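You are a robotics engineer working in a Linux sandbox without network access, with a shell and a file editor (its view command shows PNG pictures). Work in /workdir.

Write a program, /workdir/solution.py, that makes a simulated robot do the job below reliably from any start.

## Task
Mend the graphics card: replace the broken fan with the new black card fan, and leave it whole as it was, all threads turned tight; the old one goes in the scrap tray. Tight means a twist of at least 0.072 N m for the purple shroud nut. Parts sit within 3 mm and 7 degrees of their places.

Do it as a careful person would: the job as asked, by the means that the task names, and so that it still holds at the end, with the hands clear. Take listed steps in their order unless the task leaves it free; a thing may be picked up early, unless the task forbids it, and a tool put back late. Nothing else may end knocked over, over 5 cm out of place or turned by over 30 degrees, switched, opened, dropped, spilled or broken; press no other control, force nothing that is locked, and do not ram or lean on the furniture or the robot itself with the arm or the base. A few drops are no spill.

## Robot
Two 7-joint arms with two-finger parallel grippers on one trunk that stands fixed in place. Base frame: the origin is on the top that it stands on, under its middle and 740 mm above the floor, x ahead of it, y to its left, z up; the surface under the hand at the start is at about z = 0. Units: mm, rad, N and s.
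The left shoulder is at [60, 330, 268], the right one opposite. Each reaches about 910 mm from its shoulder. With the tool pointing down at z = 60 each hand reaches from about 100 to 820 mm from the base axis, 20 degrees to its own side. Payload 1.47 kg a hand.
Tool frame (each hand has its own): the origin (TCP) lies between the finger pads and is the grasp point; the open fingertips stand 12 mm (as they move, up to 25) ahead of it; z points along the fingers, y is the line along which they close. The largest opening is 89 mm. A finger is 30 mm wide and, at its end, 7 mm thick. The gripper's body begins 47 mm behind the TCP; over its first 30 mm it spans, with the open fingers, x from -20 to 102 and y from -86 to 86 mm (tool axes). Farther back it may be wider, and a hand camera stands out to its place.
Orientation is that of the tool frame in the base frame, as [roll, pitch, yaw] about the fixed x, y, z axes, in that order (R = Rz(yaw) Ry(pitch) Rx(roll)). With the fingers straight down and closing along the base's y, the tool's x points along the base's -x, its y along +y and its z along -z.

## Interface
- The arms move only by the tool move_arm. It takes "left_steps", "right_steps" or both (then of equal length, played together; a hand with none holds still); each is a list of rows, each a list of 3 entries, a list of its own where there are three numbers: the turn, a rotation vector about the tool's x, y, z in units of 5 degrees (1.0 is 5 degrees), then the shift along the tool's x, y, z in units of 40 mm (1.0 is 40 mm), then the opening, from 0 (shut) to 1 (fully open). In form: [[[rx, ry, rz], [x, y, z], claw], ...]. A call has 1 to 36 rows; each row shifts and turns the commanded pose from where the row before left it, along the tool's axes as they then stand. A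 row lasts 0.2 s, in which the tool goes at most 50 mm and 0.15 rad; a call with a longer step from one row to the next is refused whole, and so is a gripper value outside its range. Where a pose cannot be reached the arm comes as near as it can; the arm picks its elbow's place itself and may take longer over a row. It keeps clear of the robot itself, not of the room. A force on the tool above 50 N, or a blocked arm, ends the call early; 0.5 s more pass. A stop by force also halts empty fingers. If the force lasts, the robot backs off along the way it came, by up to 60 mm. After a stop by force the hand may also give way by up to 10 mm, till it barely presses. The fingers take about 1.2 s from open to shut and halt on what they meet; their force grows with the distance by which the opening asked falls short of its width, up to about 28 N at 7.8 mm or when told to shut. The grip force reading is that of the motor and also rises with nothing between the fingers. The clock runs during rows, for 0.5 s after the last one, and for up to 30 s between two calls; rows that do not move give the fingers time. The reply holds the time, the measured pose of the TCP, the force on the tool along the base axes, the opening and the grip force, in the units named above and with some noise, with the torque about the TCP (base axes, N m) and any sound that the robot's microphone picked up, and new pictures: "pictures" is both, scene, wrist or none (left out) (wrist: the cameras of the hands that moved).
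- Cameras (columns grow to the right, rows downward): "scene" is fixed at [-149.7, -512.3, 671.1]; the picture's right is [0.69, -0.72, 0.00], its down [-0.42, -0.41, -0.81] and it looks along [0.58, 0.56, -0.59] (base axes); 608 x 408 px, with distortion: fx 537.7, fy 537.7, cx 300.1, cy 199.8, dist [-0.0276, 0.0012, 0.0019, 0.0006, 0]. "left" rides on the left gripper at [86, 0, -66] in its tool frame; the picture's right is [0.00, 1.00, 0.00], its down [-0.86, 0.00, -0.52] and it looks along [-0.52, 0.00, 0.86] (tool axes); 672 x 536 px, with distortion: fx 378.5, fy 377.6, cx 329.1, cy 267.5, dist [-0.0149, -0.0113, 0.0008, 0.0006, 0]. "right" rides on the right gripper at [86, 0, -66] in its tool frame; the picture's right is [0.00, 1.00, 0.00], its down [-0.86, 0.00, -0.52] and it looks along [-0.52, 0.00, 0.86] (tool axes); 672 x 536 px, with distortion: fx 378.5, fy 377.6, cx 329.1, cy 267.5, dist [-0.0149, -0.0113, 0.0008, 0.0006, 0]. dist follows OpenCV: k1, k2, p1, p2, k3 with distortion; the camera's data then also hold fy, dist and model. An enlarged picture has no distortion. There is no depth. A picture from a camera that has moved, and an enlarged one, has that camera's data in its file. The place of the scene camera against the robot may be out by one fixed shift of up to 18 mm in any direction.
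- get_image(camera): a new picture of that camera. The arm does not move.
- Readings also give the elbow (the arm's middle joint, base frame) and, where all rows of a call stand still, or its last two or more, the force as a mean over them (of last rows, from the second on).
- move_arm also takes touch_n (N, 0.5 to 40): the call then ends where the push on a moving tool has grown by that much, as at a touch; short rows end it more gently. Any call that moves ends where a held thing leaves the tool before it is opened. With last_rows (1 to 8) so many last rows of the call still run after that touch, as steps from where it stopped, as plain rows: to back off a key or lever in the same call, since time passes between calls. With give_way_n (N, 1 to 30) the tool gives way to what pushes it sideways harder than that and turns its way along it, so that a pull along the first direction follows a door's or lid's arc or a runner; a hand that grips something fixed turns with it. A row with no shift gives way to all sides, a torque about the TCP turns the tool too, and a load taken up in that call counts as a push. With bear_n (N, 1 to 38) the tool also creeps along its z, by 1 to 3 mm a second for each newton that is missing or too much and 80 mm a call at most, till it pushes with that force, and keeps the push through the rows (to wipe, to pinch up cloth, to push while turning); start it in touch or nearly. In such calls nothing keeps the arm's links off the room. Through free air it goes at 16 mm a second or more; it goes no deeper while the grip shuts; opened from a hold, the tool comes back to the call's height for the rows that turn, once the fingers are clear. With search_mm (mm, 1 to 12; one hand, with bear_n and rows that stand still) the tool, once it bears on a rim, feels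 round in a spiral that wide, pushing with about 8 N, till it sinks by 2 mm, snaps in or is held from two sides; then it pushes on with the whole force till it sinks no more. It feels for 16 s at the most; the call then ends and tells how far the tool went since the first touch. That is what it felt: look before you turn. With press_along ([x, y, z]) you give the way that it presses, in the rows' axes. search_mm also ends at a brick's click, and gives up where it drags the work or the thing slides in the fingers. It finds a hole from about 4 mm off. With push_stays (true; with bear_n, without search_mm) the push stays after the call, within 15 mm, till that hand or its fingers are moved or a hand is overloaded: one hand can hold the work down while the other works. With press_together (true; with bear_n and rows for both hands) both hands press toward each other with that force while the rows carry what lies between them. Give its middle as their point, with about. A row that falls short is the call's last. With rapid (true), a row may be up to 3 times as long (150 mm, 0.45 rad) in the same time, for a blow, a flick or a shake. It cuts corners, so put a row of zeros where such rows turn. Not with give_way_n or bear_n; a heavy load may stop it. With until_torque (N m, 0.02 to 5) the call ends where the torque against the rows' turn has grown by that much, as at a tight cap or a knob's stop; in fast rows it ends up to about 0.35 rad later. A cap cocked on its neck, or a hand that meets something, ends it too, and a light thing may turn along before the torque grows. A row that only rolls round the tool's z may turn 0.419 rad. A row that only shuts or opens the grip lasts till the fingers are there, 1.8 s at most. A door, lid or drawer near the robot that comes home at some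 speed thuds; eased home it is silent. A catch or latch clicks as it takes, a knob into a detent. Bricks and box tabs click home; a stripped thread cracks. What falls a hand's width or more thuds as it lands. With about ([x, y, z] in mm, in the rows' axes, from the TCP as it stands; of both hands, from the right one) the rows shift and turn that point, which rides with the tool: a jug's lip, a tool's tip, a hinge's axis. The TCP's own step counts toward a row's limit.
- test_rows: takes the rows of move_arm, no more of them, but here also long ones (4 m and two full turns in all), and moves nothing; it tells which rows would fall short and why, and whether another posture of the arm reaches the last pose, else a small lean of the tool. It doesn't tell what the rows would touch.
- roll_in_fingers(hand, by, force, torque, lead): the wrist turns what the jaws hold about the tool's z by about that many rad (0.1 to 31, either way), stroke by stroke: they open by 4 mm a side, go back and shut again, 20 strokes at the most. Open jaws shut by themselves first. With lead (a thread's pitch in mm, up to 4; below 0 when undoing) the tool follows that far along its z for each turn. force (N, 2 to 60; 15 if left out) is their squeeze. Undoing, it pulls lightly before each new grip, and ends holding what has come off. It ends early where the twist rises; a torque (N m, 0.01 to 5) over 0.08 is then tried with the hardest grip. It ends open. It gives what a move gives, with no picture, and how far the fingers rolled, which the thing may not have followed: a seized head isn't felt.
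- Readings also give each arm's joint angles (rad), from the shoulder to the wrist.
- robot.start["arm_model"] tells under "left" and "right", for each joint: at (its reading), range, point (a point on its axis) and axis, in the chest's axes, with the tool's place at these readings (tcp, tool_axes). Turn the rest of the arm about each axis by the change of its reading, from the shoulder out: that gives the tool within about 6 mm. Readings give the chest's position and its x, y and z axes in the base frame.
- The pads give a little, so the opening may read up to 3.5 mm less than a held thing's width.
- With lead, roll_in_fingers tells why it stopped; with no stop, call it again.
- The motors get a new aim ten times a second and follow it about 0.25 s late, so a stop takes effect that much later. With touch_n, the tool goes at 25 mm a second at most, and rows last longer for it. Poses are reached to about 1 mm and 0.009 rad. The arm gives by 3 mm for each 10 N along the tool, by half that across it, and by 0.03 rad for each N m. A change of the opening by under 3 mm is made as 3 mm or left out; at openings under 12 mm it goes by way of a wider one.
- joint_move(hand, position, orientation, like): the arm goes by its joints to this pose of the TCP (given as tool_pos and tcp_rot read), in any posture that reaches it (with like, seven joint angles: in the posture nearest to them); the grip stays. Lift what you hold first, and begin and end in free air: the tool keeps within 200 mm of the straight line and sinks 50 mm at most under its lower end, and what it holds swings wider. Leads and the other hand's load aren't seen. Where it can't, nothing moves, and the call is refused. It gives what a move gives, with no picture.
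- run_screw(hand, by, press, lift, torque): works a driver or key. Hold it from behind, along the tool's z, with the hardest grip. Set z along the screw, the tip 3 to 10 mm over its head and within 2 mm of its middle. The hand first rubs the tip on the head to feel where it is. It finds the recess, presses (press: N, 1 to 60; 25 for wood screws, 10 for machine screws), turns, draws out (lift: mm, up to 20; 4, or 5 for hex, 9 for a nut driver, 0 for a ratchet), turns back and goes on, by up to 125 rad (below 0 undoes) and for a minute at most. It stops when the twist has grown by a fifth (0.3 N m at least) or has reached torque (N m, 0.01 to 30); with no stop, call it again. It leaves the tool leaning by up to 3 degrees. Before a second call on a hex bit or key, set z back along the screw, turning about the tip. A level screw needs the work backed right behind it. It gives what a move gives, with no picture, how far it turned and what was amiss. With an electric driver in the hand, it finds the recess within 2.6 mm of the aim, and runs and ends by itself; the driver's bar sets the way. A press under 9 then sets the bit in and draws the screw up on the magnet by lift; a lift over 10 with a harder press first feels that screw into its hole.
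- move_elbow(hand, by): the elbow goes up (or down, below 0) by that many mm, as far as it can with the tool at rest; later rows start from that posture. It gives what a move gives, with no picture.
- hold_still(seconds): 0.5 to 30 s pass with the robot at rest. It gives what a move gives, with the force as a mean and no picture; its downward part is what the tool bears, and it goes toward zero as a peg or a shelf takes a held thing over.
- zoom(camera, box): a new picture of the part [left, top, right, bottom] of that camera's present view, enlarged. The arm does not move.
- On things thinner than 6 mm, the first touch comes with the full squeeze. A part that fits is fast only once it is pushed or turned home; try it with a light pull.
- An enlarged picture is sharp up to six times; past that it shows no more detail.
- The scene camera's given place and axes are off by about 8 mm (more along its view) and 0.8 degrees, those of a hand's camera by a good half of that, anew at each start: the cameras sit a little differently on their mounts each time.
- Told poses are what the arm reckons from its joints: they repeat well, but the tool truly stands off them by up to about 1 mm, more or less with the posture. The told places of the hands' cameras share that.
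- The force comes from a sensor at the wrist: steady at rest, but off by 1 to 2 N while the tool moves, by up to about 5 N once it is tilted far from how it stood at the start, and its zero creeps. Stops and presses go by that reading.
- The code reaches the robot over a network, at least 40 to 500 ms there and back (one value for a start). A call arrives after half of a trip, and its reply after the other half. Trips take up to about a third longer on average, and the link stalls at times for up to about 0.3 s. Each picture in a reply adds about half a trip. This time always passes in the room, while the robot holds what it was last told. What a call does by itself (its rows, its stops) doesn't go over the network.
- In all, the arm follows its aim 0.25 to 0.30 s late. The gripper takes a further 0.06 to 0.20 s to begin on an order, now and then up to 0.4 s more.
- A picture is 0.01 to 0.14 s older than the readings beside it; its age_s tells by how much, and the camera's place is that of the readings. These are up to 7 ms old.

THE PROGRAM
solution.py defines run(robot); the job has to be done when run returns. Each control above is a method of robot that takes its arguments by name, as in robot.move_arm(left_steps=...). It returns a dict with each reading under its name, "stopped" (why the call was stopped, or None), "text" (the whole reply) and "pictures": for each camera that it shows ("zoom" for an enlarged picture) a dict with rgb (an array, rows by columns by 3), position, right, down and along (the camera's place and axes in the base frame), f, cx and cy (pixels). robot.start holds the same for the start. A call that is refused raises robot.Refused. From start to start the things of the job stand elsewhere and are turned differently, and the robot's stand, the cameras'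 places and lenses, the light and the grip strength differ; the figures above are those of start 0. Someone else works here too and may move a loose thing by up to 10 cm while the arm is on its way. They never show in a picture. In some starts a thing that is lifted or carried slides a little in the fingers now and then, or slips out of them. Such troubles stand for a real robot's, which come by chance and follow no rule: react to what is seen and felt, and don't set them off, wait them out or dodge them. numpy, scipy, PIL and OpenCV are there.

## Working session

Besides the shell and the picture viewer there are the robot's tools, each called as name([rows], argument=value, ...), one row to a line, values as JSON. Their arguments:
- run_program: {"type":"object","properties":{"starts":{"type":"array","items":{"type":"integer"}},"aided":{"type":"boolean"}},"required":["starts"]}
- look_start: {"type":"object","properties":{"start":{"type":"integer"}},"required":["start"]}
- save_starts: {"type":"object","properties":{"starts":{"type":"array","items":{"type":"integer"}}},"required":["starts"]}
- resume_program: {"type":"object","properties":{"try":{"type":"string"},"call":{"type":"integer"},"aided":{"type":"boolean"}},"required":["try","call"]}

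Start 0 reads:
clock: 0.0
left_tool_pos: [387.9, 50.6, 287.7]
left_tcp_rot: [3.141, 0.0, 3.141]
left_contact_force: [0.0, -0.1, 0.0]
left_moment: [0.01, 0.01, 0.0]
left_opening: 88.8
left_gripper_force: 0.0
left_joint angles: [0.702, -0.161, 0.003, 2.042, 0.0, 1.258, -2.436]
left_elbow: [64.0, 326.9, 566.1]
right_tool_pos: [374.4, -271.3, 294.9]
right_tcp_rot: [-3.141, 0.002, -3.14]
right_contact_force: [-0.1, -0.1, 0.1]
right_moment: [0.01, -0.02, 0.0]
right_opening: 88.8
right_gripper_force: 0.0
right_joint angles: [1.236, -0.827, -0.738, 2.316, -0.52, 1.51, -2.424]
right_elbow: [31.1, -520.0, 494.9]
chest position: [-0.0, 0.1, 267.9]
chest axes: [[1.0, 0.0004, 0.0], [-0.0004, 1.0, 0.0], [0.0, 0.0, 1.0]]
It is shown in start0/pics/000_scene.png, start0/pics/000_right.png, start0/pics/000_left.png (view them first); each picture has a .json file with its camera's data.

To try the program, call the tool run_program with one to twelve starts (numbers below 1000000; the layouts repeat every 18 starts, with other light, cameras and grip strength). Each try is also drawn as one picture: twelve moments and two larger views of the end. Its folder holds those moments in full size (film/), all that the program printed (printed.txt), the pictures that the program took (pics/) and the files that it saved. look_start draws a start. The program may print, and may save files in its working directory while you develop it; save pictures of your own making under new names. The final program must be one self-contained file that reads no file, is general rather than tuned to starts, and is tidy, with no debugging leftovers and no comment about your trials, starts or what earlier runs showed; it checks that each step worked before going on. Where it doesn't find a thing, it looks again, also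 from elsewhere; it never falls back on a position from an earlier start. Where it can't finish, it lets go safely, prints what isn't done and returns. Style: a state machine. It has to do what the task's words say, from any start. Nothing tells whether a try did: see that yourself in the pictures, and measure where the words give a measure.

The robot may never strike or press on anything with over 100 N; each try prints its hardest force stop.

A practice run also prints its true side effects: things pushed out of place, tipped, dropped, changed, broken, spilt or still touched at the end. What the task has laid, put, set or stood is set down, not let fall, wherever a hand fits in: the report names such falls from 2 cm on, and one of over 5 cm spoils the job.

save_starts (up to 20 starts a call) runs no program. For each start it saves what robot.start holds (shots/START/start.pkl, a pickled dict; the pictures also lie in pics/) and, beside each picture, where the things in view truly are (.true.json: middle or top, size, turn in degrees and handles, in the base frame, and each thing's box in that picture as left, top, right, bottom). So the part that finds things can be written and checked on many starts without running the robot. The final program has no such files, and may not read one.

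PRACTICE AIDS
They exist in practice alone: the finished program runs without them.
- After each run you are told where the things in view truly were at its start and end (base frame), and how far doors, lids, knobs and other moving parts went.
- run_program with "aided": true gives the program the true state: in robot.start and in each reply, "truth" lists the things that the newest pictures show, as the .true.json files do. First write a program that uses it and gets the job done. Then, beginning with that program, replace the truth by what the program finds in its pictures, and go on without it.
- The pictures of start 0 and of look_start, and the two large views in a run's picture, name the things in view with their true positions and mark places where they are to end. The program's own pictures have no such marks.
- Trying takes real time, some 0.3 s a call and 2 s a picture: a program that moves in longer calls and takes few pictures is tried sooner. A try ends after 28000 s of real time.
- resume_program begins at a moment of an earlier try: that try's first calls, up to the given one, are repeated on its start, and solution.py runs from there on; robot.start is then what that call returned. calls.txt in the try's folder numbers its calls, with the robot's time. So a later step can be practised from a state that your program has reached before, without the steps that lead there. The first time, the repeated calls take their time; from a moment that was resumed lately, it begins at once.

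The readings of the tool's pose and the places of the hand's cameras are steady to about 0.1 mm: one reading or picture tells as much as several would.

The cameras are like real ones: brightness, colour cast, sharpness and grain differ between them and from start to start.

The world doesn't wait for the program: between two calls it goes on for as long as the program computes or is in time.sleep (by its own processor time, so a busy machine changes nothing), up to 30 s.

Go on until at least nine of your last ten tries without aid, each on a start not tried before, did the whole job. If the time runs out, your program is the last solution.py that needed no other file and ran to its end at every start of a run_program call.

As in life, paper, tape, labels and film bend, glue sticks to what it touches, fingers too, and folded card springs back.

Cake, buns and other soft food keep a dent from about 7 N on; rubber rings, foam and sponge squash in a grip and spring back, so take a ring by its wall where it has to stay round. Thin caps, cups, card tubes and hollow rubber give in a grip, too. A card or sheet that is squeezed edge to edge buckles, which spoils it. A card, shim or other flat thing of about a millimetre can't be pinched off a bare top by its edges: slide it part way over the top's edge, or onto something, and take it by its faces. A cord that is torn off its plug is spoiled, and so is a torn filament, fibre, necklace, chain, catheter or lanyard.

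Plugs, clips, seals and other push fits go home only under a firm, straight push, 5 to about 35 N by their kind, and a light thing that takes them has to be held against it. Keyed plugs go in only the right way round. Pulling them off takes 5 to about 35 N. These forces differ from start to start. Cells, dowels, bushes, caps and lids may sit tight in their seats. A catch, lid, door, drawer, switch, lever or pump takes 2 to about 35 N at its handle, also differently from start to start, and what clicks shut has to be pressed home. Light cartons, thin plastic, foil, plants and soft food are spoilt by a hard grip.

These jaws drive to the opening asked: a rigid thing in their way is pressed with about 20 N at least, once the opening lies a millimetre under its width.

```bash
cd /workdir; ls -laR . | head -50; cat start0/pics/*.json
```

```text
.:
total 16
drwxr-xr-x  4 agent agent 4096 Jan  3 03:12 .
drwxr-xr-x 22 root  root  4096 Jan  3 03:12 ..
drwxr-xr-x  2 agent agent 4096 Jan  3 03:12 pics
drwxr-xr-x  3 agent agent 4096 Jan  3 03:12 start0

./pics:
total 8
drwxr-xr-x 2 agent agent 4096 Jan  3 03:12 .
drwxr-xr-x 4 agent agent 4096 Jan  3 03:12 ..

./start0:
total 12
drwxr-xr-x 3 agent agent 4096 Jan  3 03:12 .
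drwxr-xr-x 4 agent agent 4096 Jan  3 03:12 ..
drwxr-xr-x 2 agent agent 4096 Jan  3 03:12 pics

./start0/pics:
total 1348
drwxr-xr-x 2 agent agent   4096 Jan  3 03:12 .
drwxr-xr-x 3 agent agent   4096 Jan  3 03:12 ..
-rw-r--r-- 1 agent agent    270 Jan  1  1970 000_left.json
-rw-r--r-- 1 agent agent 411052 Jan  1  1970 000_left.png
-rw-r--r-- 1 agent agent    269 Jan  1  1970 000_right.json
-rw-r--r-- 1 agent agent 544075 Jan  1  1970 000_right.png
-rw-r--r-- 1 agent agent    275 Jan  1  1970 000_scene.json
-rw-r--r-- 1 agent agent 398554 Jan  1  1970 000_scene.png
{"position": [302.2, 50.8, 354.2], "right": [0.001, 1.0, -0.001], "down": [0.8558, -0.0003, 0.5173], "along": [0.5173, -0.0013, -0.8558], "f": 378.5, "cx": 329.1, "cy": 267.5, "fy": 377.6, "dist": [-0.0149, -0.0113, 0.0008, 0.0006, 0], "model": "radial", "age_s": 0.098}{"position": [288.6, -271.7, 361.7], "right": [-0.001, 1.0, -0.0], "down": [0.8554, 0.0009, 0.5178], "along": [0.5178, 0.0005, -0.8554], "f": 378.5, "cx": 329.1, "cy": 267.5, "fy": 377.6, "dist": [-0.0149, -0.0113, 0.0008, 0.0006, 0], "model": "radial", "age_s": 0.088}{"position": [-149.7, -512.3, 671.1], "right": [0.6938, -0.7201, 0.0], "down": [-0.4217, -0.4063, -0.8107], "along": [0.5838, 0.5625, -0.5855], "f": 537.7, "cx": 300.1, "cy": 199.8, "fy": 537.7, "dist": [-0.0276, 0.0012, 0.0019, 0.0006, 0], "model": "radial", "age_s": 0.077}
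```

View /workdir/start0/pics/000_scene.png

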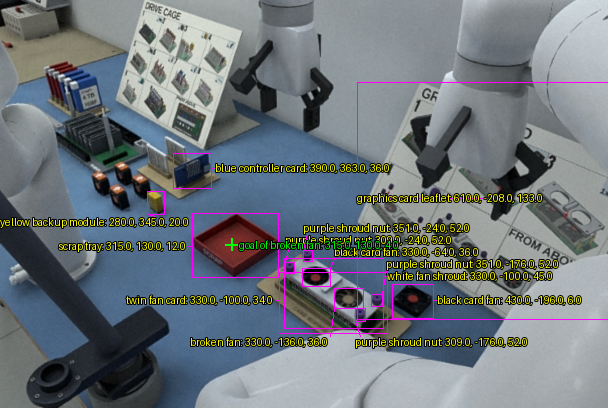

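View /workdir/start0/pics/000_right.png

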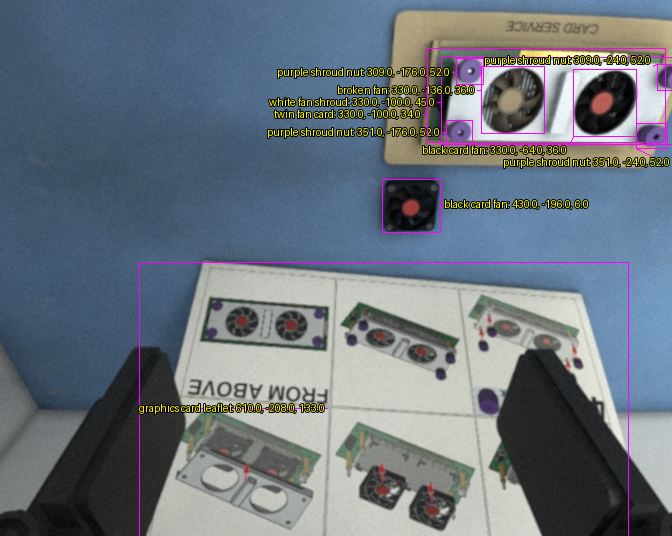

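View /workdir/start0/pics/000_left.png

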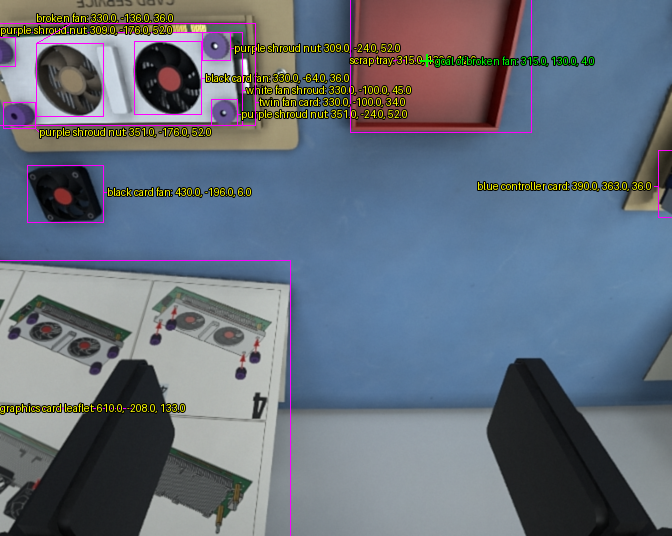

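save_starts(starts=[0,1,2,3,4,5,6,7,8,9,10,11,12,13,14,15,16,17])

```text
shots/0: start.pkl, pics/000_scene.true.json, pics/000_right.true.json, pics/000_left.true.json
shots/1: start.pkl, pics/000_scene.true.json, pics/000_right.true.json, pics/000_left.true.json
shots/2: start.pkl, pics/000_scene.true.json, pics/000_right.true.json, pics/000_left.true.json
shots/3: start.pkl, pics/000_scene.true.json, pics/000_right.true.json, pics/000_left.true.json
shots/4: start.pkl, pics/000_scene.true.json, pics/000_right.true.json, pics/000_left.true.json
shots/5: start.pkl, pics/000_scene.true.json, pics/000_right.true.json, pics/000_left.true.json
shots/6: start.pkl, pics/000_scene.true.json, pics/000_right.true.json, pics/000_left.true.json
shots/7: start.pkl, pics/000_scene.true.json, pics/000_right.true.json, pics/000_left.true.json
shots/8: start.pkl, pics/000_scene.true.json, pics/000_right.true.json, pics/000_left.true.json
shots/9: start.pkl, pics/000_scene.true.json, pics/000_right.true.json, pics/000_left.true.json
shots/10: start.pkl, pics/000_scene.true.json, pics/000_right.true.json, pics/000_left.true.json
shots/11: start.pkl, pics/000_scene.true.json, pics/000_right.true.json, pics/000_left.true.json
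shots/12: start.pkl, pics/000_scene.true.json, pics/000_right.true.json, pics/000_left.true.json
shots/13: start.pkl, pics/000_scene.true.json, pics/000_right.true.json, pics/000_left.true.json
shots/14: start.pkl, pics/000_scene.true.json, pics/000_right.true.json, pics/000_left.true.json
shots/15: start.pkl, pics/000_scene.true.json, pics/000_right.true.json, pics/000_left.true.json
shots/16: start.pkl, pics/000_scene.true.json, pics/000_right.true.json, pics/000_left.true.json
shots/17: start.pkl, pics/000_scene.true.json, pics/000_right.true.json, pics/000_left.true.json
```

```bash
cd /workdir; ls -R shots | head -40; nproc; free -g; python3 -c "import cv2, scipy, numpy; print(cv2.__version__, scipy.__version__, numpy.__version__)"; python3 --version; pip list 2>/dev/null
```

```text
shots:
0
1
10
11
12
13
14
15
16
17
2
3
4
5
6
7
8
9

shots/0:
pics
start.pkl

shots/0/pics:
000_left.json
000_left.png
000_left.true.json
000_right.json
000_right.png
000_right.true.json
000_scene.json
000_scene.png
000_scene.true.json

shots/1:
pics
start.pkl

shots/1/pics:
2
               total        used        free      shared  buff/cache   available
Mem:               3           0           3           0           0           3
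Swap:              0           0           0
4.12.0 1.16.1 2.3.5
Python 3.13.15
```

```bash
cd /workdir; cat shots/0/pics/000_scene.true.json; echo; python3 -c "
import pickle
d=pickle.load(open('shots/0/start.pkl','rb'))
for k,v in d.items():
    if k=='pictures':
        for c,p in v.items(): print(c,{a:(b if a!='rgb' else b.shape) for a,b in p.items()})
    else: print(k,v)
"
```

```text
{"time_s": 0.0, "things": [{"name": "black card fan", "centre": [330.0, -64.0, 36.0], "size": [50.0, 50.0, 12.0], "yaw": -90.0, "tilt": 0, "foot_top_z": [30.0, 42.0], "box": [302, 268, 330, 286]}, {"name": "black card fan", "centre": [430.0, -196.0, 6.0], "size": [50.0, 50.0, 12.0], "yaw": 92.0, "tilt": 0, "foot_top_z": [0.0, 12.0], "box": [392, 284, 433, 318]}, {"name": "white fan shroud", "centre": [330.0, -100.0, 45.0], "size": [168.0, 58.0, 20.0], "yaw": -90.0, "tilt": 0, "foot_top_z": [35.0, 54.0], "box": [284, 258, 383, 328]}, {"name": "purple shroud nut", "centre": [309.0, -24.0, 52.0], "size": [16.0, 16.0, 13.0], "yaw": -90.0, "tilt": 0, "foot_top_z": [45.0, 58.0], "box": [285, 262, 294, 273]}, {"name": "purple shroud nut", "centre": [351.0, -24.0, 52.0], "size": [16.0, 16.0, 13.0], "yaw": -90.0, "tilt": 0, "foot_top_z": [45.0, 58.0], "box": [303, 250, 312, 261]}, {"name": "purple shroud nut", "centre": [309.0, -176.0, 52.0], "size": [16.0, 16.0, 13.0], "yaw": -90.0, "tilt": 0, "foot_top_z": [45.0, 58.0], "box": [355, 308, 365, 321]}, {"name": "purple shroud nut", "centre": [351.0, -176.0, 52.0], "size": [16.0, 16.0, 13.0], "yaw": -90.0, "tilt": 0, "foot_top_z": [45.0, 58.0], "box": [371, 294, 382, 306]}, {"name": "broken fan", "centre": [330.0, -136.0, 36.0], "size": [50.0, 50.0, 12.0], "yaw": -90.0, "tilt": 0, "foot_top_z": [30.0, 42.0], "box": [334, 288, 363, 308]}, {"name":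 "scrap tray", "top": [315.0, 130.0, 4.0], "size": [114.0, 104.0], "yaw": -90.0}, {"name": "scrap tray", "centre": [315.0, 130.0, 12.0], "size": [120.0, 110.0, 24.0], "yaw": -90.0, "tilt": 0, "foot_top_z": [0.0, 24.0], "box": [192, 213, 278, 277]}, {"name": "twin fan card", "centre": [330.0, -100.0, 34.0], "size": [180.0, 69.0, 40.0], "yaw": -90.0, "tilt": 0, "foot_top_z": [14.0, 54.0], "box": [279, 272, 387, 333]}, {"name": "graphics card leaflet", "centre": [610.0, -208.0, 133.0], "size": [420.0, 193.0, 265.0], "yaw": -95.0, "tilt": 0, "foot_top_z": [0.0, 265.0], "box": [357, 82, 611, 319]}, {"name": "blue controller card", "centre": [390.0, 363.0, 36.0], "size": [14.0, 92.0, 62.0], "yaw": -90.0, "tilt": 3, "foot_top_z": [5.0, 67.0], "box": [173, 153, 211, 188]}, {"name": "yellow backup module", "centre": [280.0, 345.0, 20.0], "size": [30.0, 16.0, 40.0], "yaw": -90.0, "tilt": 0, "foot_top_z": [0.0, 40.0], "box": [147, 191, 164, 214]}]}
stopped None
text clock: 0.0
left_tool_pos: [387.9, 50.6, 287.7]
left_tcp_rot: [3.141, 0.0, 3.141]
left_contact_force: [0.0, -0.1, 0.0]
left_moment: [0.01, 0.01, 0.0]
left_opening: 88.8
left_gripper_force: 0.0
left_joint angles: [0.702, -0.161, 0.003, 2.042, 0.0, 1.258, -2.436]
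left_elbow: [64.0, 326.9, 566.1]
right_tool_pos: [374.4, -271.3, 294.9]
right_tcp_rot: [-3.141, 0.002, -3.14]
right_contact_force: [-0.1, -0.1, 0.1]
right_moment: [0.01, -0.02, 0.0]
right_opening: 88.8
right_gripper_force: 0.0
right_joint angles: [1.236, -0.827, -0.738, 2.316, -0.52, 1.51, -2.424]
right_elbow: [31.1, -520.0, 494.9]
chest position: [-0.0, 0.1, 267.9]
chest axes: [[1.0, 0.0004, 0.0], [-0.0004, 1.0, 0.0], [0.0, 0.0, 1.0]]
clock 0.0
left_tool_pos [387.9, 50.6, 287.7]
left_tcp_rot [3.141, 0.0, 3.141]
left_contact_force [0.0, -0.1, 0.0]
left_moment [0.01, 0.01, 0.0]
left_opening 88.8
left_gripper_force 0.0
left_joint angles [0.702, -0.161, 0.003, 2.042, 0.0, 1.258, -2.436]
left_elbow [64.0, 326.9, 566.1]
right_tool_pos [374.4, -271.3, 294.9]
right_tcp_rot [-3.141, 0.002, -3.14]
right_contact_force [-0.1, -0.1, 0.1]
right_moment [0.01, -0.02, 0.0]
right_opening 88.8
right_gripper_force 0.0
right_joint angles [1.236, -0.827, -0.738, 2.316, -0.52, 1.51, -2.424]
right_elbow [31.1, -520.0, 494.9]
chest position [-0.0, 0.1, 267.9]
chest axes [[1.0, 0.0004, 0.0], [-0.0004, 1.0, 0.0], [0.0, 0.0, 1.0]]
scene {'position': array([-149.7, -512.3,  671.1]), 'right': array([ 0.6938, -0.7201,  0.    ]), 'down': array([-0.4217, -0.4063, -0.8107]), 'along': array([ 0.5838,  0.5625, -0.5855]), 'f': 537.7, 'cx': 300.1, 'cy': 199.8, 'fy': 537.7, 'dist': array([-0.0276,  0.0012,  0.0019,  0.0006,  0.    ]), 'model': 'radial', 'age_s': 0.077, 'rgb': (408, 608, 3)}
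right {'position': array([ 288.6, -271.7,  361.7]), 'right': array([-0.001,  1.   , -0.   ]), 'down': array([0.8554, 0.0009, 0.5178]), 'along': array([ 5.178e-01,  5.000e-04, -8.554e-01]), 'f': 378.5, 'cx': 329.1, 'cy': 267.5, 'fy': 377.6, 'dist': array([-0.0149, -0.0113,  0.0008,  0.0006,  0.    ]), 'model': 'radial', 'age_s': 0.088, 'rgb': (536, 672, 3)}
left {'position': array([302.2,  50.8, 354.2]), 'right': array([ 0.001,  1.   , -0.001]), 'down': array([ 8.558e-01, -3.000e-04,  5.173e-01]), 'along': array([ 0.5173, -0.0013, -0.8558]), 'f': 378.5, 'cx': 329.1, 'cy': 267.5, 'fy': 377.6, 'dist': array([-0.0149, -0.0113,  0.0008,  0.0006,  0.    ]), 'model': 'radial', 'age_s': 0.098, 'rgb': (536, 672, 3)}
arm_model {'left': {'at': [0.70197, -0.16057, 0.00367, 2.04238, 0.0007, 1.25908, -2.43718], 'range': [[-3.05433, 3.05433], [-2.02458, 2.05949], [-3.05433, 3.05433], [-0.05236, 3.15905], [-3.05433, 3.05433], [-1.65806, 3.10669], [-3.05433, 3.05433]], 'point': [[60.0, 330.0, 0.0], [60.0, 330.0, 0.0], [24.2, 360.2, 289.3], [63.7, 326.6, 297.7], [330.0, 99.8, 266.6], [330.0, 99.8, 266.6], [387.9, 50.5, 169.6]], 'axis': [[0.0, 0.0, -1.0], [0.6457, 0.7636, 0.0], [0.122, -0.1032, -0.9871], [0.6485, 0.7613, 0.0006], [-0.7248, 0.6172, 0.3061], [0.6483, 0.7614, -0.0001], [-0.0004, 0.0004, 1.0]], 'slides': [False, False, False, False, False, False, False], 'tcp': [387.9, 50.4, 19.8], 'tool_axes': [[-1.0, 0.001, -0.0004], [0.001, 1.0, -0.0004], [0.0004, -0.0004, -1.0]]}, 'right': {'at': [1.23622, -0.82729, -0.73793, 2.31675, -0.51924, 1.51023, -2.42391], 'range': [[-3.05433, 3.05433], [-2.02458, 2.05949], [-3.05433, 3.05433], [-0.05236, 3.15905], [-3.05433, 3.05433], [-1.65806, 3.10669], [-3.05433, 3.05433]], 'point': [[60.0, -330.0, 0.0], [60.0, -330.0, 0.0], [-10.8, -533.7, 198.4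], [31.2, -520.5, 227.0], [316.9, -321.7, 273.8], [316.9, -321.7, 273.8], [374.2, -271.6, 176.9]], 'axis': [[0.0, 0.0, 1.0], [-0.9446, 0.3283, 0.0], [-0.2417, -0.6952, 0.6769], [-0.5494, 0.6731, 0.4952], [0.7515, 0.6571, -0.0595], [-0.6583, 0.7528, -0.0002], [0.0009, 0.0005, -1.0]], 'slides': [False, False, False, False, False, False, False], 'tcp': [374.3, -271.6, 27.1], 'tool_axes': [[-1.0, -0.0009, -0.0009], [-0.0009, 1.0, 0.0005], [0.0009, 0.0005, -1.0]]}}
```

```bash
cd /workdir; mkdir -p tmp; python3 -c "
from PIL import Image
for g in range(3):
    W=Image.new('RGB',(608*3,408*2))
    for i in range(6):
        W.paste(Image.open(f'shots/{g*6+i}/pics/000_scene.png'),((i%3)*608,(i//3)*408))
    W.save(f'tmp/sc{g}.png')
"
python3 -c "
import json
for s in range(18):
    seen={}
    for c in ['scene','left','right']:
        d=json.load(open(f'shots/{s}/pics/000_{c}.true.json'))
        if s==0 and c=='scene': print(type(d))
"
```

```text
<class 'dict'>
```

View /workdir/tmp/sc0.png

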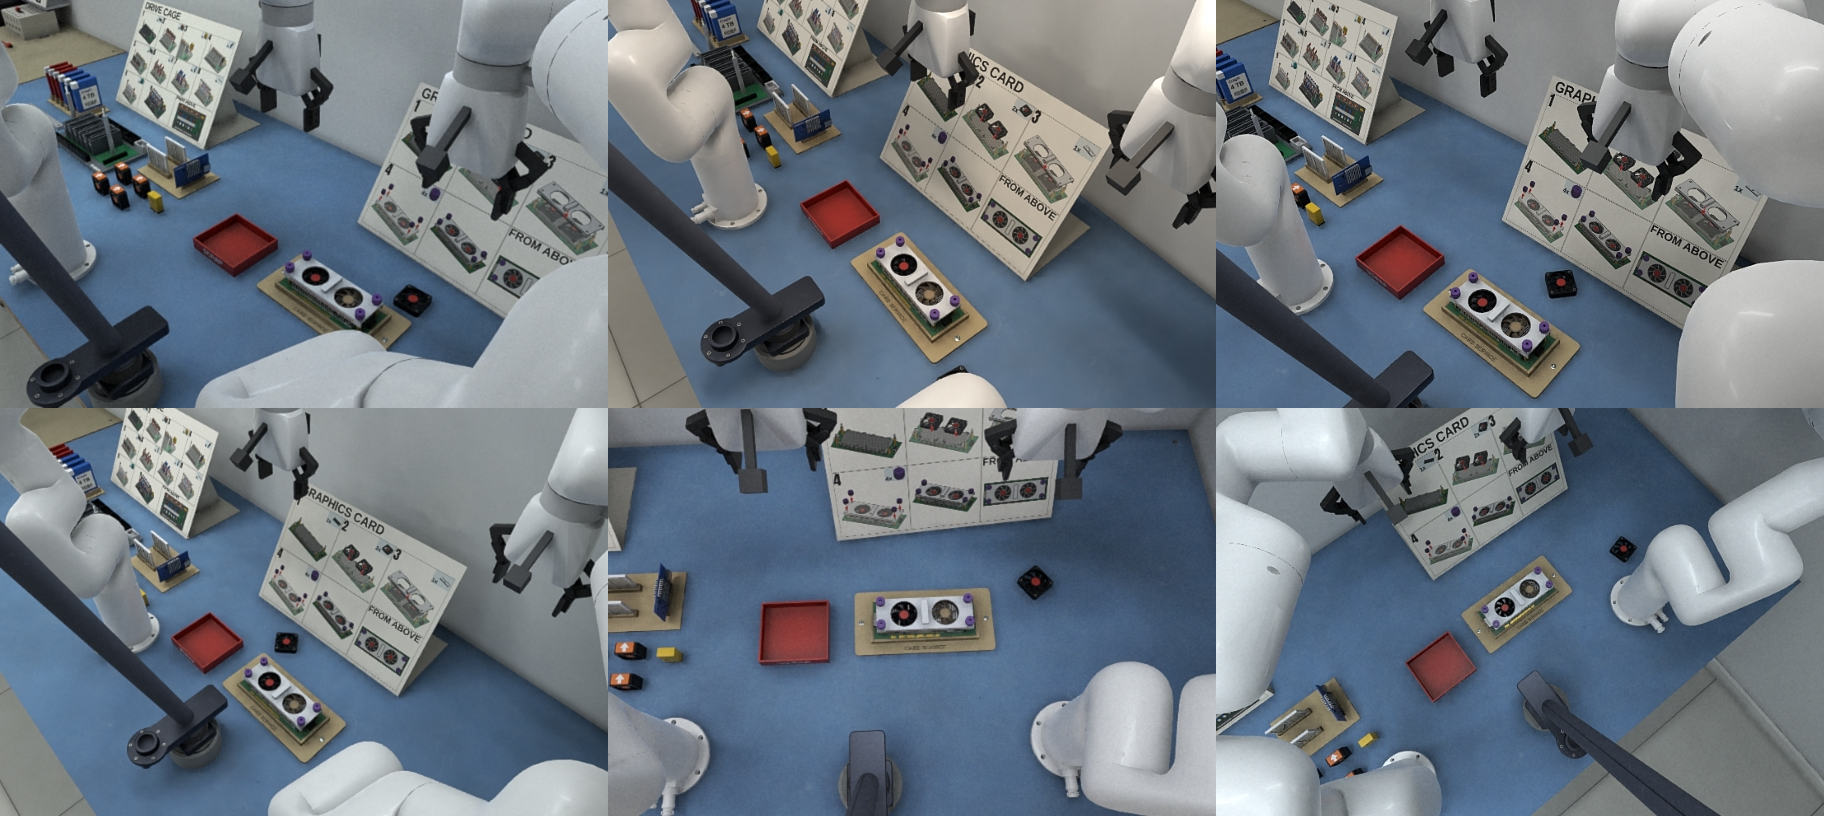

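View /workdir/tmp/sc1.png

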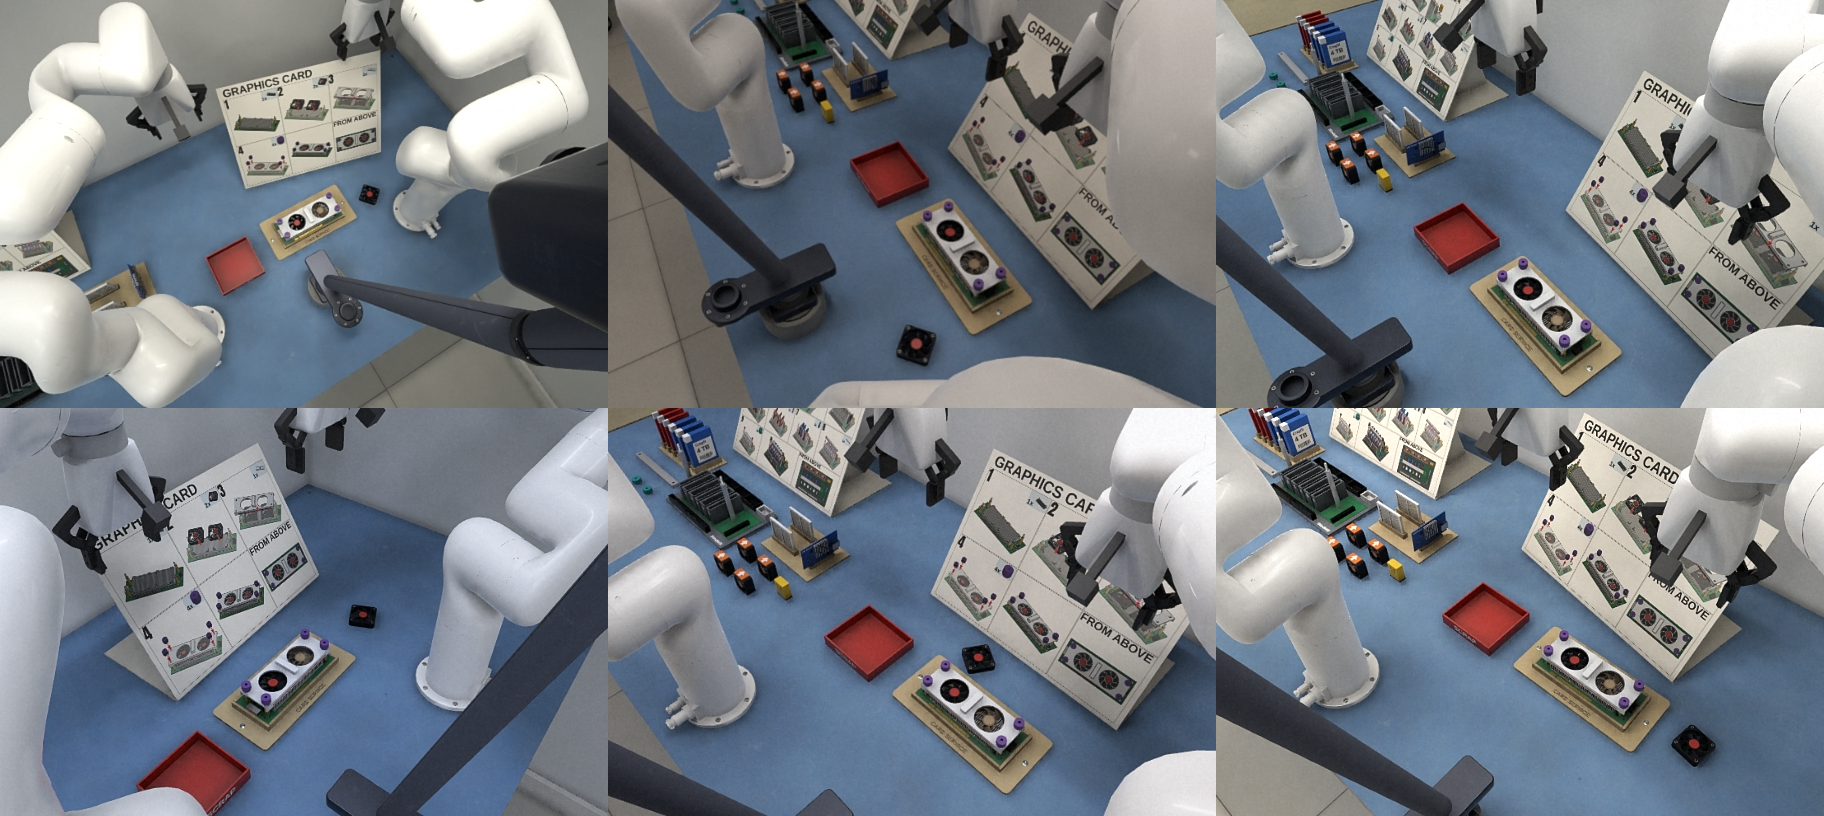

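View /workdir/tmp/sc2.png

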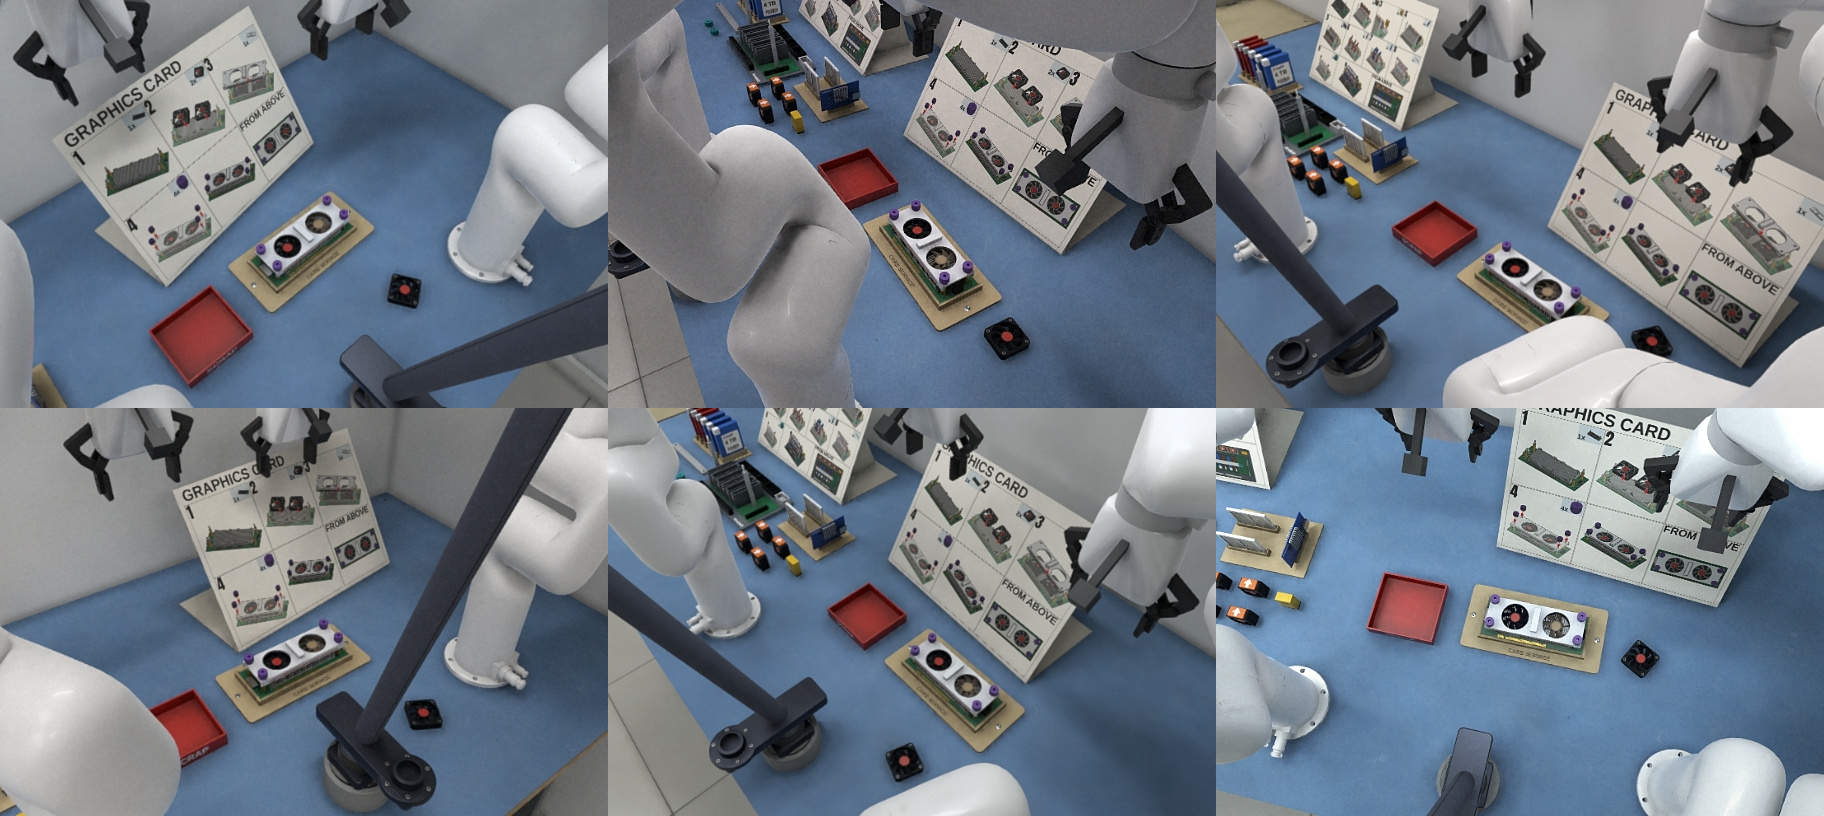

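```bash
cd /workdir; cat > tmp/tr.py <<'E'
import json,pickle
def truth(s):
    seen={}
    for c in ['scene','left','right']:
        d=json.load(open(f'/workdir/shots/{s}/pics/000_{c}.true.json'))
        for t in d['things']:
            if 'centre' in t: seen[(t['name'],tuple(t['centre']))]=t
    return list(seen.values())
if __name__=='__main__':
  for s in range(18):
    T=truth(s)
    d=pickle.load(open(f'/workdir/shots/{s}/start.pkl','rb'))
    print(s,'L',d['left_tool_pos'],'R',d['right_tool_pos'],'chest',d['chest position'], 'cam',d['pictures']['scene']['position'])
    print('    ',' | '.join(f"{t['name'][:11]} {[int(v) for v in t['centre']]} {int(t['yaw'])}" for t in sorted(T,key=lambda t:t['name']) if t['name'] in('twin fan card','black card fan','broken fan','scrap tray','graphics card leaflet')))
    print('    ',' | '.join(f"{t['name']} {[int(v) for v in t['centre']]}" for t in sorted(T,key=lambda t:t['name']) if t['name'] not in('twin fan card','black card fan','broken fan','scrap tray','graphics card leaflet','purple shroud nut','white fan shroud')))
E
python3 tmp/tr.py
```

```text
0 L [387.9, 50.6, 287.7] R [374.4, -271.3, 294.9] chest [-0.0, 0.1, 267.9] cam [-149.7 -512.3  671.1]
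     black card  [330, -64, 36] -90 | black card  [430, -196, 6] 92 | broken fan [330, -136, 36] -90 | graphics ca [610, -208, 133] -95 | scrap tray [315, 130, 12] -90 | twin fan ca [330, -100, 34] -90
     blue controller card [390, 363, 36] | yellow backup module [280, 345, 20]
1 L [379.9, 96.1, 291.9] R [424.2, -269.4, 328.3] chest [0.1, 0.1, 268.2] cam [ -69.9 -451.   793.2]
     black card  [230, -14, 36] -90 | black card  [178, -225, 6] 173 | broken fan [230, -86, 36] -90 | graphics ca [482, 67, 133] -86 | scrap tray [215, 180, 12] -90 | twin fan ca [230, -50, 34] -90
     blue controller card [290, 413, 36]
2 L [406.8, 220.2, 311.6] R [376.1, -108.8, 305.2] chest [-0.1, 0.0, 268.0] cam [-164.4 -348.4  764.8]
     black card  [230, 36, 36] -90 | black card  [367, -25, 6] 139 | broken fan [230, -36, 36] -90 | graphics ca [517, -47, 133] -90 | scrap tray [215, 230, 12] -90 | twin fan ca [230, 0, 34] -90
     blue controller card [290, 463, 36] | white air filter [315, 560, 35] | yellow backup module [180, 445, 20]
3 L [366.9, 136.5, 356.1] R [433.9, -330.2, 355.8] chest [-0.1, -0.1, 268.0] cam [-158.1 -443.8  850.3]
     black card  [180, -14, 36] -90 | black card  [293, 58, 6] -49 | broken fan [180, -86, 36] -90 | graphics ca [450, 9, 133] -88 | scrap tray [165, 180, 12] -90 | twin fan ca [180, -50, 34] -90
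     blue controller card [240, 413, 36]
4 L [380.2, 96.1, 358.6] R [386.8, -254.2, 312.5] chest [-0.1, -0.1, 268.0] cam [-57.1 -44.8 897.6]
     black card  [280, -64, 36] -90 | black card  [347, -311, 6] 37 | broken fan [280, -136, 36] -90 | graphics ca [563, -144, 133] -85 | scrap tray [265, 130, 12] -90 | twin fan ca [280, -100, 34] -90
     blue controller card [340, 363, 36] | yellow backup module [230, 345, 20]
5 L [462.0, 24.6, 293.3] R [377.9, -266.2, 308.4] chest [-0.0, -0.0, 268.1] cam [ 26.8  76.1 924.2]
     black card  [230, -64, 36] -90 | black card  [178, -392, 6] -167 | broken fan [230, -136, 36] -90 | graphics ca [493, -184, 133] -91 | scrap tray [215, 130, 12] -90 | twin fan ca [230, -100, 34] -90
     
6 L [440.6, 141.9, 283.9] R [433.0, -330.4, 282.8] chest [0.0, 0.2, 267.8] cam [-92.2 141.  931.1]
     black card  [180, -14, 36] -90 | black card  [162, -242, 6] 41 | broken fan [180, -86, 36] -90 | graphics ca [402, -167, 133] -102 | scrap tray [165, 180, 12] -90 | twin fan ca [180, -50, 34] -90
     blue controller card [240, 413, 36]
7 L [378.6, 100.2, 289.1] R [361.5, -150.8, 322.3] chest [0.0, 0.0, 268.0] cam [ -37.2 -405.2  728.5]
     black card  [280, -14, 36] -90 | black card  [139, -147, 6] 42 | broken fan [280, -86, 36] -90 | graphics ca [505, -20, 133] -89 | scrap tray [265, 180, 12] -90 | twin fan ca [280, -50, 34] -90
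     blue controller card [340, 413, 36] | yellow backup module [230, 395, 20]
8 L [361.8, 148.6, 332.8] R [422.2, -189.1, 270.4] chest [0.0, 0.1, 268.1] cam [ -71.8 -431.4  734.9]
     black card  [280, -14, 36] -90 | broken fan [280, -86, 36] -90 | graphics ca [551, -103, 133] -95 | scrap tray [265, 180, 12] -90 | twin fan ca [280, -50, 34] -90
     blue controller card [340, 413, 36] | yellow backup module [230, 395, 20]
9 L [462.1, -22.0, 283.2] R [344.7, -309.4, 350.3] chest [-0.1, -0.1, 268.1] cam [-106.5  305.1  691. ]
     black card  [280, -114, 36] -90 | black card  [273, -372, 6] 116 | broken fan [280, -186, 36] -90 | graphics ca [507, -213, 133] -87 | scrap tray [265, 80, 12] -90 | twin fan ca [280, -150, 34] -90
     
10 L [410.7, 214.4, 319.0] R [451.5, -101.2, 277.1] chest [0.0, 0.0, 268.0] cam [ -57.8 -261.4  758.5]
     black card  [330, 36, 36] -90 | black card  [430, 67, 6] 147 | broken fan [330, -36, 36] -90 | graphics ca [579, 28, 133] -91 | scrap tray [315, 230, 12] -90 | twin fan ca [330, 0, 34] -90
     black cage fan [290, 515, 22] | blue controller card [390, 463, 36] | white air filter [415, 560, 35] | yellow backup module [280, 445, 20]
11 L [415.1, 205.2, 301.5] R [380.9, -90.2, 289.8] chest [-0.1, -0.1, 267.9] cam [-114.2 -240.7  771. ]
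     black card  [330, 36, 36] -90 | black card  [345, -190, 6] 171 | broken fan [330, -36, 36] -90 | graphics ca [558, 84, 133] -101 | scrap tray [315, 230, 12] -90 | twin fan ca [330, 0, 34] -90
     black cage fan [290, 515, 22] | blue controller card [390, 463, 36] | white air filter [415, 560, 35] | yellow backup module [280, 445, 20]
12 L [486.1, 62.8, 348.1] R [376.6, -268.6, 309.0] chest [-0.1, 0.2, 267.9] cam [-82.  234.7 766.9]
     black card  [280, -64, 36] -90 | black card  [102, -165, 6] -58 | broken fan [280, -136, 36] -90 | graphics ca [510, -64, 133] -79 | scrap tray [265, 130, 12] -90 | twin fan ca [280, -100, 34] -90
     
13 L [390.2, 30.9, 308.6] R [386.1, -386.6, 304.7] chest [0.0, 0.0, 267.9] cam [   1.5 -608.2  673.9]
     black card  [330, -114, 36] -90 | black card  [350, -333, 6] 87 | broken fan [330, -186, 36] -90 | graphics ca [591, -29, 133] -81 | scrap tray [315, 80, 12] -90 | twin fan ca [330, -150, 34] -90
     blue controller card [390, 313, 36] | yellow backup module [280, 295, 20]
14 L [385.4, 70.6, 310.6] R [360.0, -290.3, 344.9] chest [0.1, 0.3, 268.1] cam [-192.5 -490.2  716.2]
     black card  [280, -64, 36] -90 | black card  [336, -305, 6] -121 | broken fan [280, -136, 36] -90 | graphics ca [507, -228, 133] -95 | scrap tray [265, 130, 12] -90 | twin fan ca [280, -100, 34] -90
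     blue controller card [340, 363, 36] | yellow backup module [230, 345, 20]
15 L [376.7, 107.9, 340.9] R [429.8, -171.7, 278.8] chest [0.1, -0.0, 268.0] cam [-299.6  328.9  663.9]
     black card  [230, -14, 36] -90 | black card  [30, -158, 6] -29 | broken fan [230, -86, 36] -90 | graphics ca [444, -185, 133] -82 | scrap tray [215, 180, 12] -90 | twin fan ca [230, -50, 34] -90
     blue controller card [290, 413, 36]
16 L [386.5, 66.3, 353.0] R [374.9, -271.3, 302.1] chest [-0.1, 0.1, 268.1] cam [ -88.9 -415.2  757.7]
     black card  [280, -64, 36] -90 | black card  [118, -153, 6] 72 | broken fan [280, -136, 36] -90 | graphics ca [490, 16, 133] -93 | scrap tray [265, 130, 12] -90 | twin fan ca [280, -100, 34] -90
     blue controller card [340, 363, 36]
17 L [444.6, 129.6, 269.7] R [399.2, -234.4, 306.3] chest [0.0, -0.0, 267.8] cam [  7.5 -70.8 921.7]
     black card  [280, -14, 36] -90 | black card  [263, -242, 6] -29 | broken fan [280, -86, 36] -90 | graphics ca [500, -163, 133] -94 | scrap tray [265, 180, 12] -90 | twin fan ca [280, -50, 34] -90
     blue controller card [340, 413, 36] | yellow backup module [230, 395, 20]
```

```bash
cd /workdir; mkdir -p dev; cat > dev/base.py <<'E'
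import numpy as np, cv2, pickle
from scipy.spatial.transform import Rotation as Rot

def rpy(r): return Rot.from_euler('xyz', r).as_matrix()
def Rz(a): return Rot.from_euler('z', a).as_matrix()
def Ry(a): return Rot.from_euler('y', a).as_matrix()
DOWN = np.diag([-1., 1., -1.])

class Arm:
    def __init__(s, robot, side, st):
        s.r, s.side, s.st = robot, side, st
        s.claw = min(1, st['last'][side+'_opening']/89)
    @property
    def last(s): return s.st['last']
    @property
    def p(s): return np.array(s.last[s.side+'_tool_pos'], float)
    @property
    def R(s): return rpy(s.last[s.side+'_tcp_rot'])
    def rows(s, p, R, claw, step=40., turn=0.14):
        p0, R0 = s.p, s.R
        rv = Rot.from_matrix(R0.T@R).as_rotvec()
        n = int(max(1, np.ceil(np.linalg.norm(p-p0)/step), np.ceil(np.linalg.norm(rv)/turn)))
        out = []
        for i in range(n):
            Ri = R0@Rot.from_rotvec(rv*i/n).as_matrix()
            out.append([list(rv/n/np.radians(5)), list(Ri.T@(p-p0)/n/40), claw])
        return out
    def call(s, rows, **k):
        rows=[[[float(v) for v in a],[float(v) for v in b],float(c)] for a,b,c in rows]
        r = s.r.move_arm(**{s.side+'_steps': rows}, **k)
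        s.st['last'] = r
        return r
    def go(s, p, R=None, claw=None, step=40., **k):
        if claw is not None: s.claw = claw
        R = s.R if R is None else R
        p=np.array(p,float)
        r = s.call(s.rows(p, R, s.claw, step), **k)
        print(s.side,'go', np.round(p,1), '->', s.p, np.round(Rot.from_matrix(R.T@s.R).as_rotvec(),4), 'F', r[s.side+'_contact_force'], 'op', r[s.side+'_opening'], r[s.side+'_gripper_force'], r['stopped'], 't', r['clock'])
        return r
    def do(s, name, **k):
        r = getattr(s.r, name)(**k)
        s.st['last'] = r
        print(name, k, '\n   ', r['text'].replace('\n',' | '))
        return r
E
cat dev/base.py > solution.py; cat >> solution.py <<'E'

def run(robot):
    st={'last':robot.start}
    R_=Arm(robot,'right',st); L=Arm(robot,'left',st)
    L.go([380,200,300],DOWN)
    R_.go([330,-150,260],DOWN)
    r=robot.get_image(camera='right'); print(r['text'])
    # camera straight down above the card
    Rv=Ry(np.radians(31))@DOWN
    R_.go(np.array([330,-100,230])-Rv@np.array([86,0,-66]),Rv)
    r=robot.get_image(camera='right')
    r=robot.zoom(camera='right',box=[130,170,330,340]); print(r['text']); print({k:v for k,v in r['pictures']['zoom'].items() if k!='rgb'}, r['pictures']['zoom']['rgb'].shape)
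    r=robot.zoom(camera='right',box=[330,170,530,340])
    R_.go([320,-100,110],DOWN)
    r=robot.get_image(camera='right')
    Rv=Ry(np.radians(-30))@DOWN
    R_.go([330,-200,230],DOWN)
    R_.go([380,-200,230],Rv)
    r=robot.get_image(camera='right')
    r=robot.zoom(camera='right',box=[100,0,560,330])
    R_.go([330,-200,230],DOWN)
E
```

```text
(no output)
```

run_program(starts=[0], aided=true)

```text
start 0: the program ran to its end; ended at 13 s after 14 calls; force stops 0; side effects: none; picture: runs/002_start0/film.png
truly, at the start (base frame, mm): black card fan middle [330.0, -64.0, 36.0], turned -90.0 degrees; black card fan middle [430.0, -196.0, 6.0], turned 92.0 degrees; white fan shroud middle [330.0, -100.0, 45.0], turned -90.0 degrees; purple shroud nut middle [309.0, -24.0, 52.0], turned -90.0 degrees; purple shroud nut middle [351.0, -24.0, 52.0], turned -90.0 degrees; purple shroud nut middle [309.0, -176.0, 52.0], turned -90.0 degrees; purple shroud nut middle [351.0, -176.0, 52.0], turned -90.0 degrees; broken fan middle [330.0, -136.0, 36.0], turned -90.0 degrees; scrap tray top [315.0, 130.0, 4.0], turned -90.0 degrees; scrap tray middle [315.0, 130.0, 12.0], turned -90.0 degrees; twin fan card middle [330.0, -100.0, 34.0], turned -90.0 degrees; graphics card leaflet middle [610.0, -208.0, 133.0], turned -95.0 degrees; blue controller card middle [390.0, 363.0, 36.0], turned -90.0 degrees; yellow backup module middle [280.0, 345.0, 20.0], turned -90.0 degrees
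truly, at the end (base frame, mm): black card fan middle [330.0, -64.0, 36.0], turned -90.0 degrees; black card fan middle [430.0, -196.0, 6.0], turned 92.0 degrees; white fan shroud middle [330.0, -100.0, 45.0], turned -90.0 degrees; purple shroud nut middle [309.0, -24.0, 52.0], turned -90.0 degrees; purple shroud nut middle [351.0, -24.0, 52.0], turned -90.0 degrees; purple shroud nut middle [309.0, -176.0, 52.0], turned -90.0 degrees; purple shroud nut middle [351.0, -176.0, 52.0], turned -90.0 degrees; broken fan middle [330.0, -136.0, 36.0], turned -90.0 degrees; scrap tray top [315.0, 130.0, 4.0], turned -90.0 degrees; twin fan card middle [330.0, -100.0, 34.0], turned -90.0 degrees; blue controller card middle [390.0, 363.0, 36.0], turned -90.0 degrees; scrap tray middle [315.0, 130.0, 12.0], turned -90.0 degrees; graphics card leaflet middle [610.0, -208.0, 133.0], turned -95.0 degrees; yellow backup module middle [280.0, 345.0, 20.0], turned -90.0 degrees; black cage fan middle [290.0, 415.0, 22.0], turned -90.0 degrees; white air filter middle [365.0, 460.0, 35.0], turned -90.0 degrees
left go [380. 200. 300.] -> [379.8 200.3 300.1] [ 0.0036 -0.     -0.0004] F [0.0, 0.0, -0.1] op 88.8 0.0 None t 1.5
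right go [ 330. -150.  260.] -> [ 329.3 -150.1  260.6] [ 0.0006 -0.002  -0.0016] F [0.0, -0.2, 0.1] op 88.8 0.1 None t 3.1
taken
right go [ 369.7 -100.   129.1] -> [ 371.2 -100.   129. ] [-0.0034 -0.0001  0.0031] F [-0.1, 0.3, -0.4] op 88.8 0.1 None t 5.0
3.13 times; it has an f, cx and cy of its own
{'position': array([ 331.5, -100.5,  230.3]), 'right': array([5.6e-03, 1.0e+00, 2.0e-04]), 'down': array([ 1.    , -0.0056,  0.0017]), 'along': array([ 1.7e-03,  2.0e-04, -1.0e+00]), 'f': 1185.6, 'cx': 648.9, 'cy': 308.8, 'age_s': 0.08} (538, 672, 3)
right go [ 320. -100.  110.] -> [ 319.3 -100.   110. ] [-0.0016  0.003   0.0016] F [-0.2, 0.1, 0.0] op 88.8 0.0 None t 7.3
right go [ 330. -200.  230.] -> [ 330.  -200.3  229.8] [-0.0006 -0.003  -0.0006] F [0.2, 0.0, -0.1] op 88.8 0.1 None t 9.1
right go [ 380. -200.  230.] -> [ 380.  -199.3  230.6] [ 0.0028  0.0016 -0.0014] F [0.0, 0.3, 0.2] op 88.8 0.1 None t 10.7
right go [ 330. -200.  230.] -> [ 329.7 -200.6  229.8] [-0.0006  0.002  -0.0016] F [-0.2, 0.6, -0.1] op 88.8 0.1 None t 12.8
```

```bash
cd /workdir; ls -R runs/002_start0; cat runs/002_start0/calls.txt
```

```text
runs/002_start0:
calls.txt
film
film.png
pics
printed.txt
solution.py

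runs/002_start0/film:
00_0s.png
01_0s.png
02_5s.png
03_5s.png
04_5s.png
05_5s.png
06_11s.png
07_11s.png
08_11s.png
09_11s.png
10_13s.png
11_13s.png

runs/002_start0/pics:
000_left.json
000_left.png
000_right.json
000_right.png
000_scene.json
000_scene.png
003_right.json
003_right.png
006_right.json
006_right.png
007_zoom.json
007_zoom.png
008_zoom.json
008_zoom.png
010_right.json
010_right.png
014_right.json
014_right.png
015_zoom.json
015_zoom.png
1 1.5 s move_arm
2 3.1 s move_arm
3 3.4 s get_image
4 5.0 s move_arm
5 5.2 s get_image
6 5.5 s zoom
7 5.7 s zoom
8 7.3 s move_arm
9 7.5 s get_image
10 9.1 s move_arm
11 10.7 s move_arm
12 10.9 s get_image
13 11.2 s zoom
14 12.8 s move_arm
```

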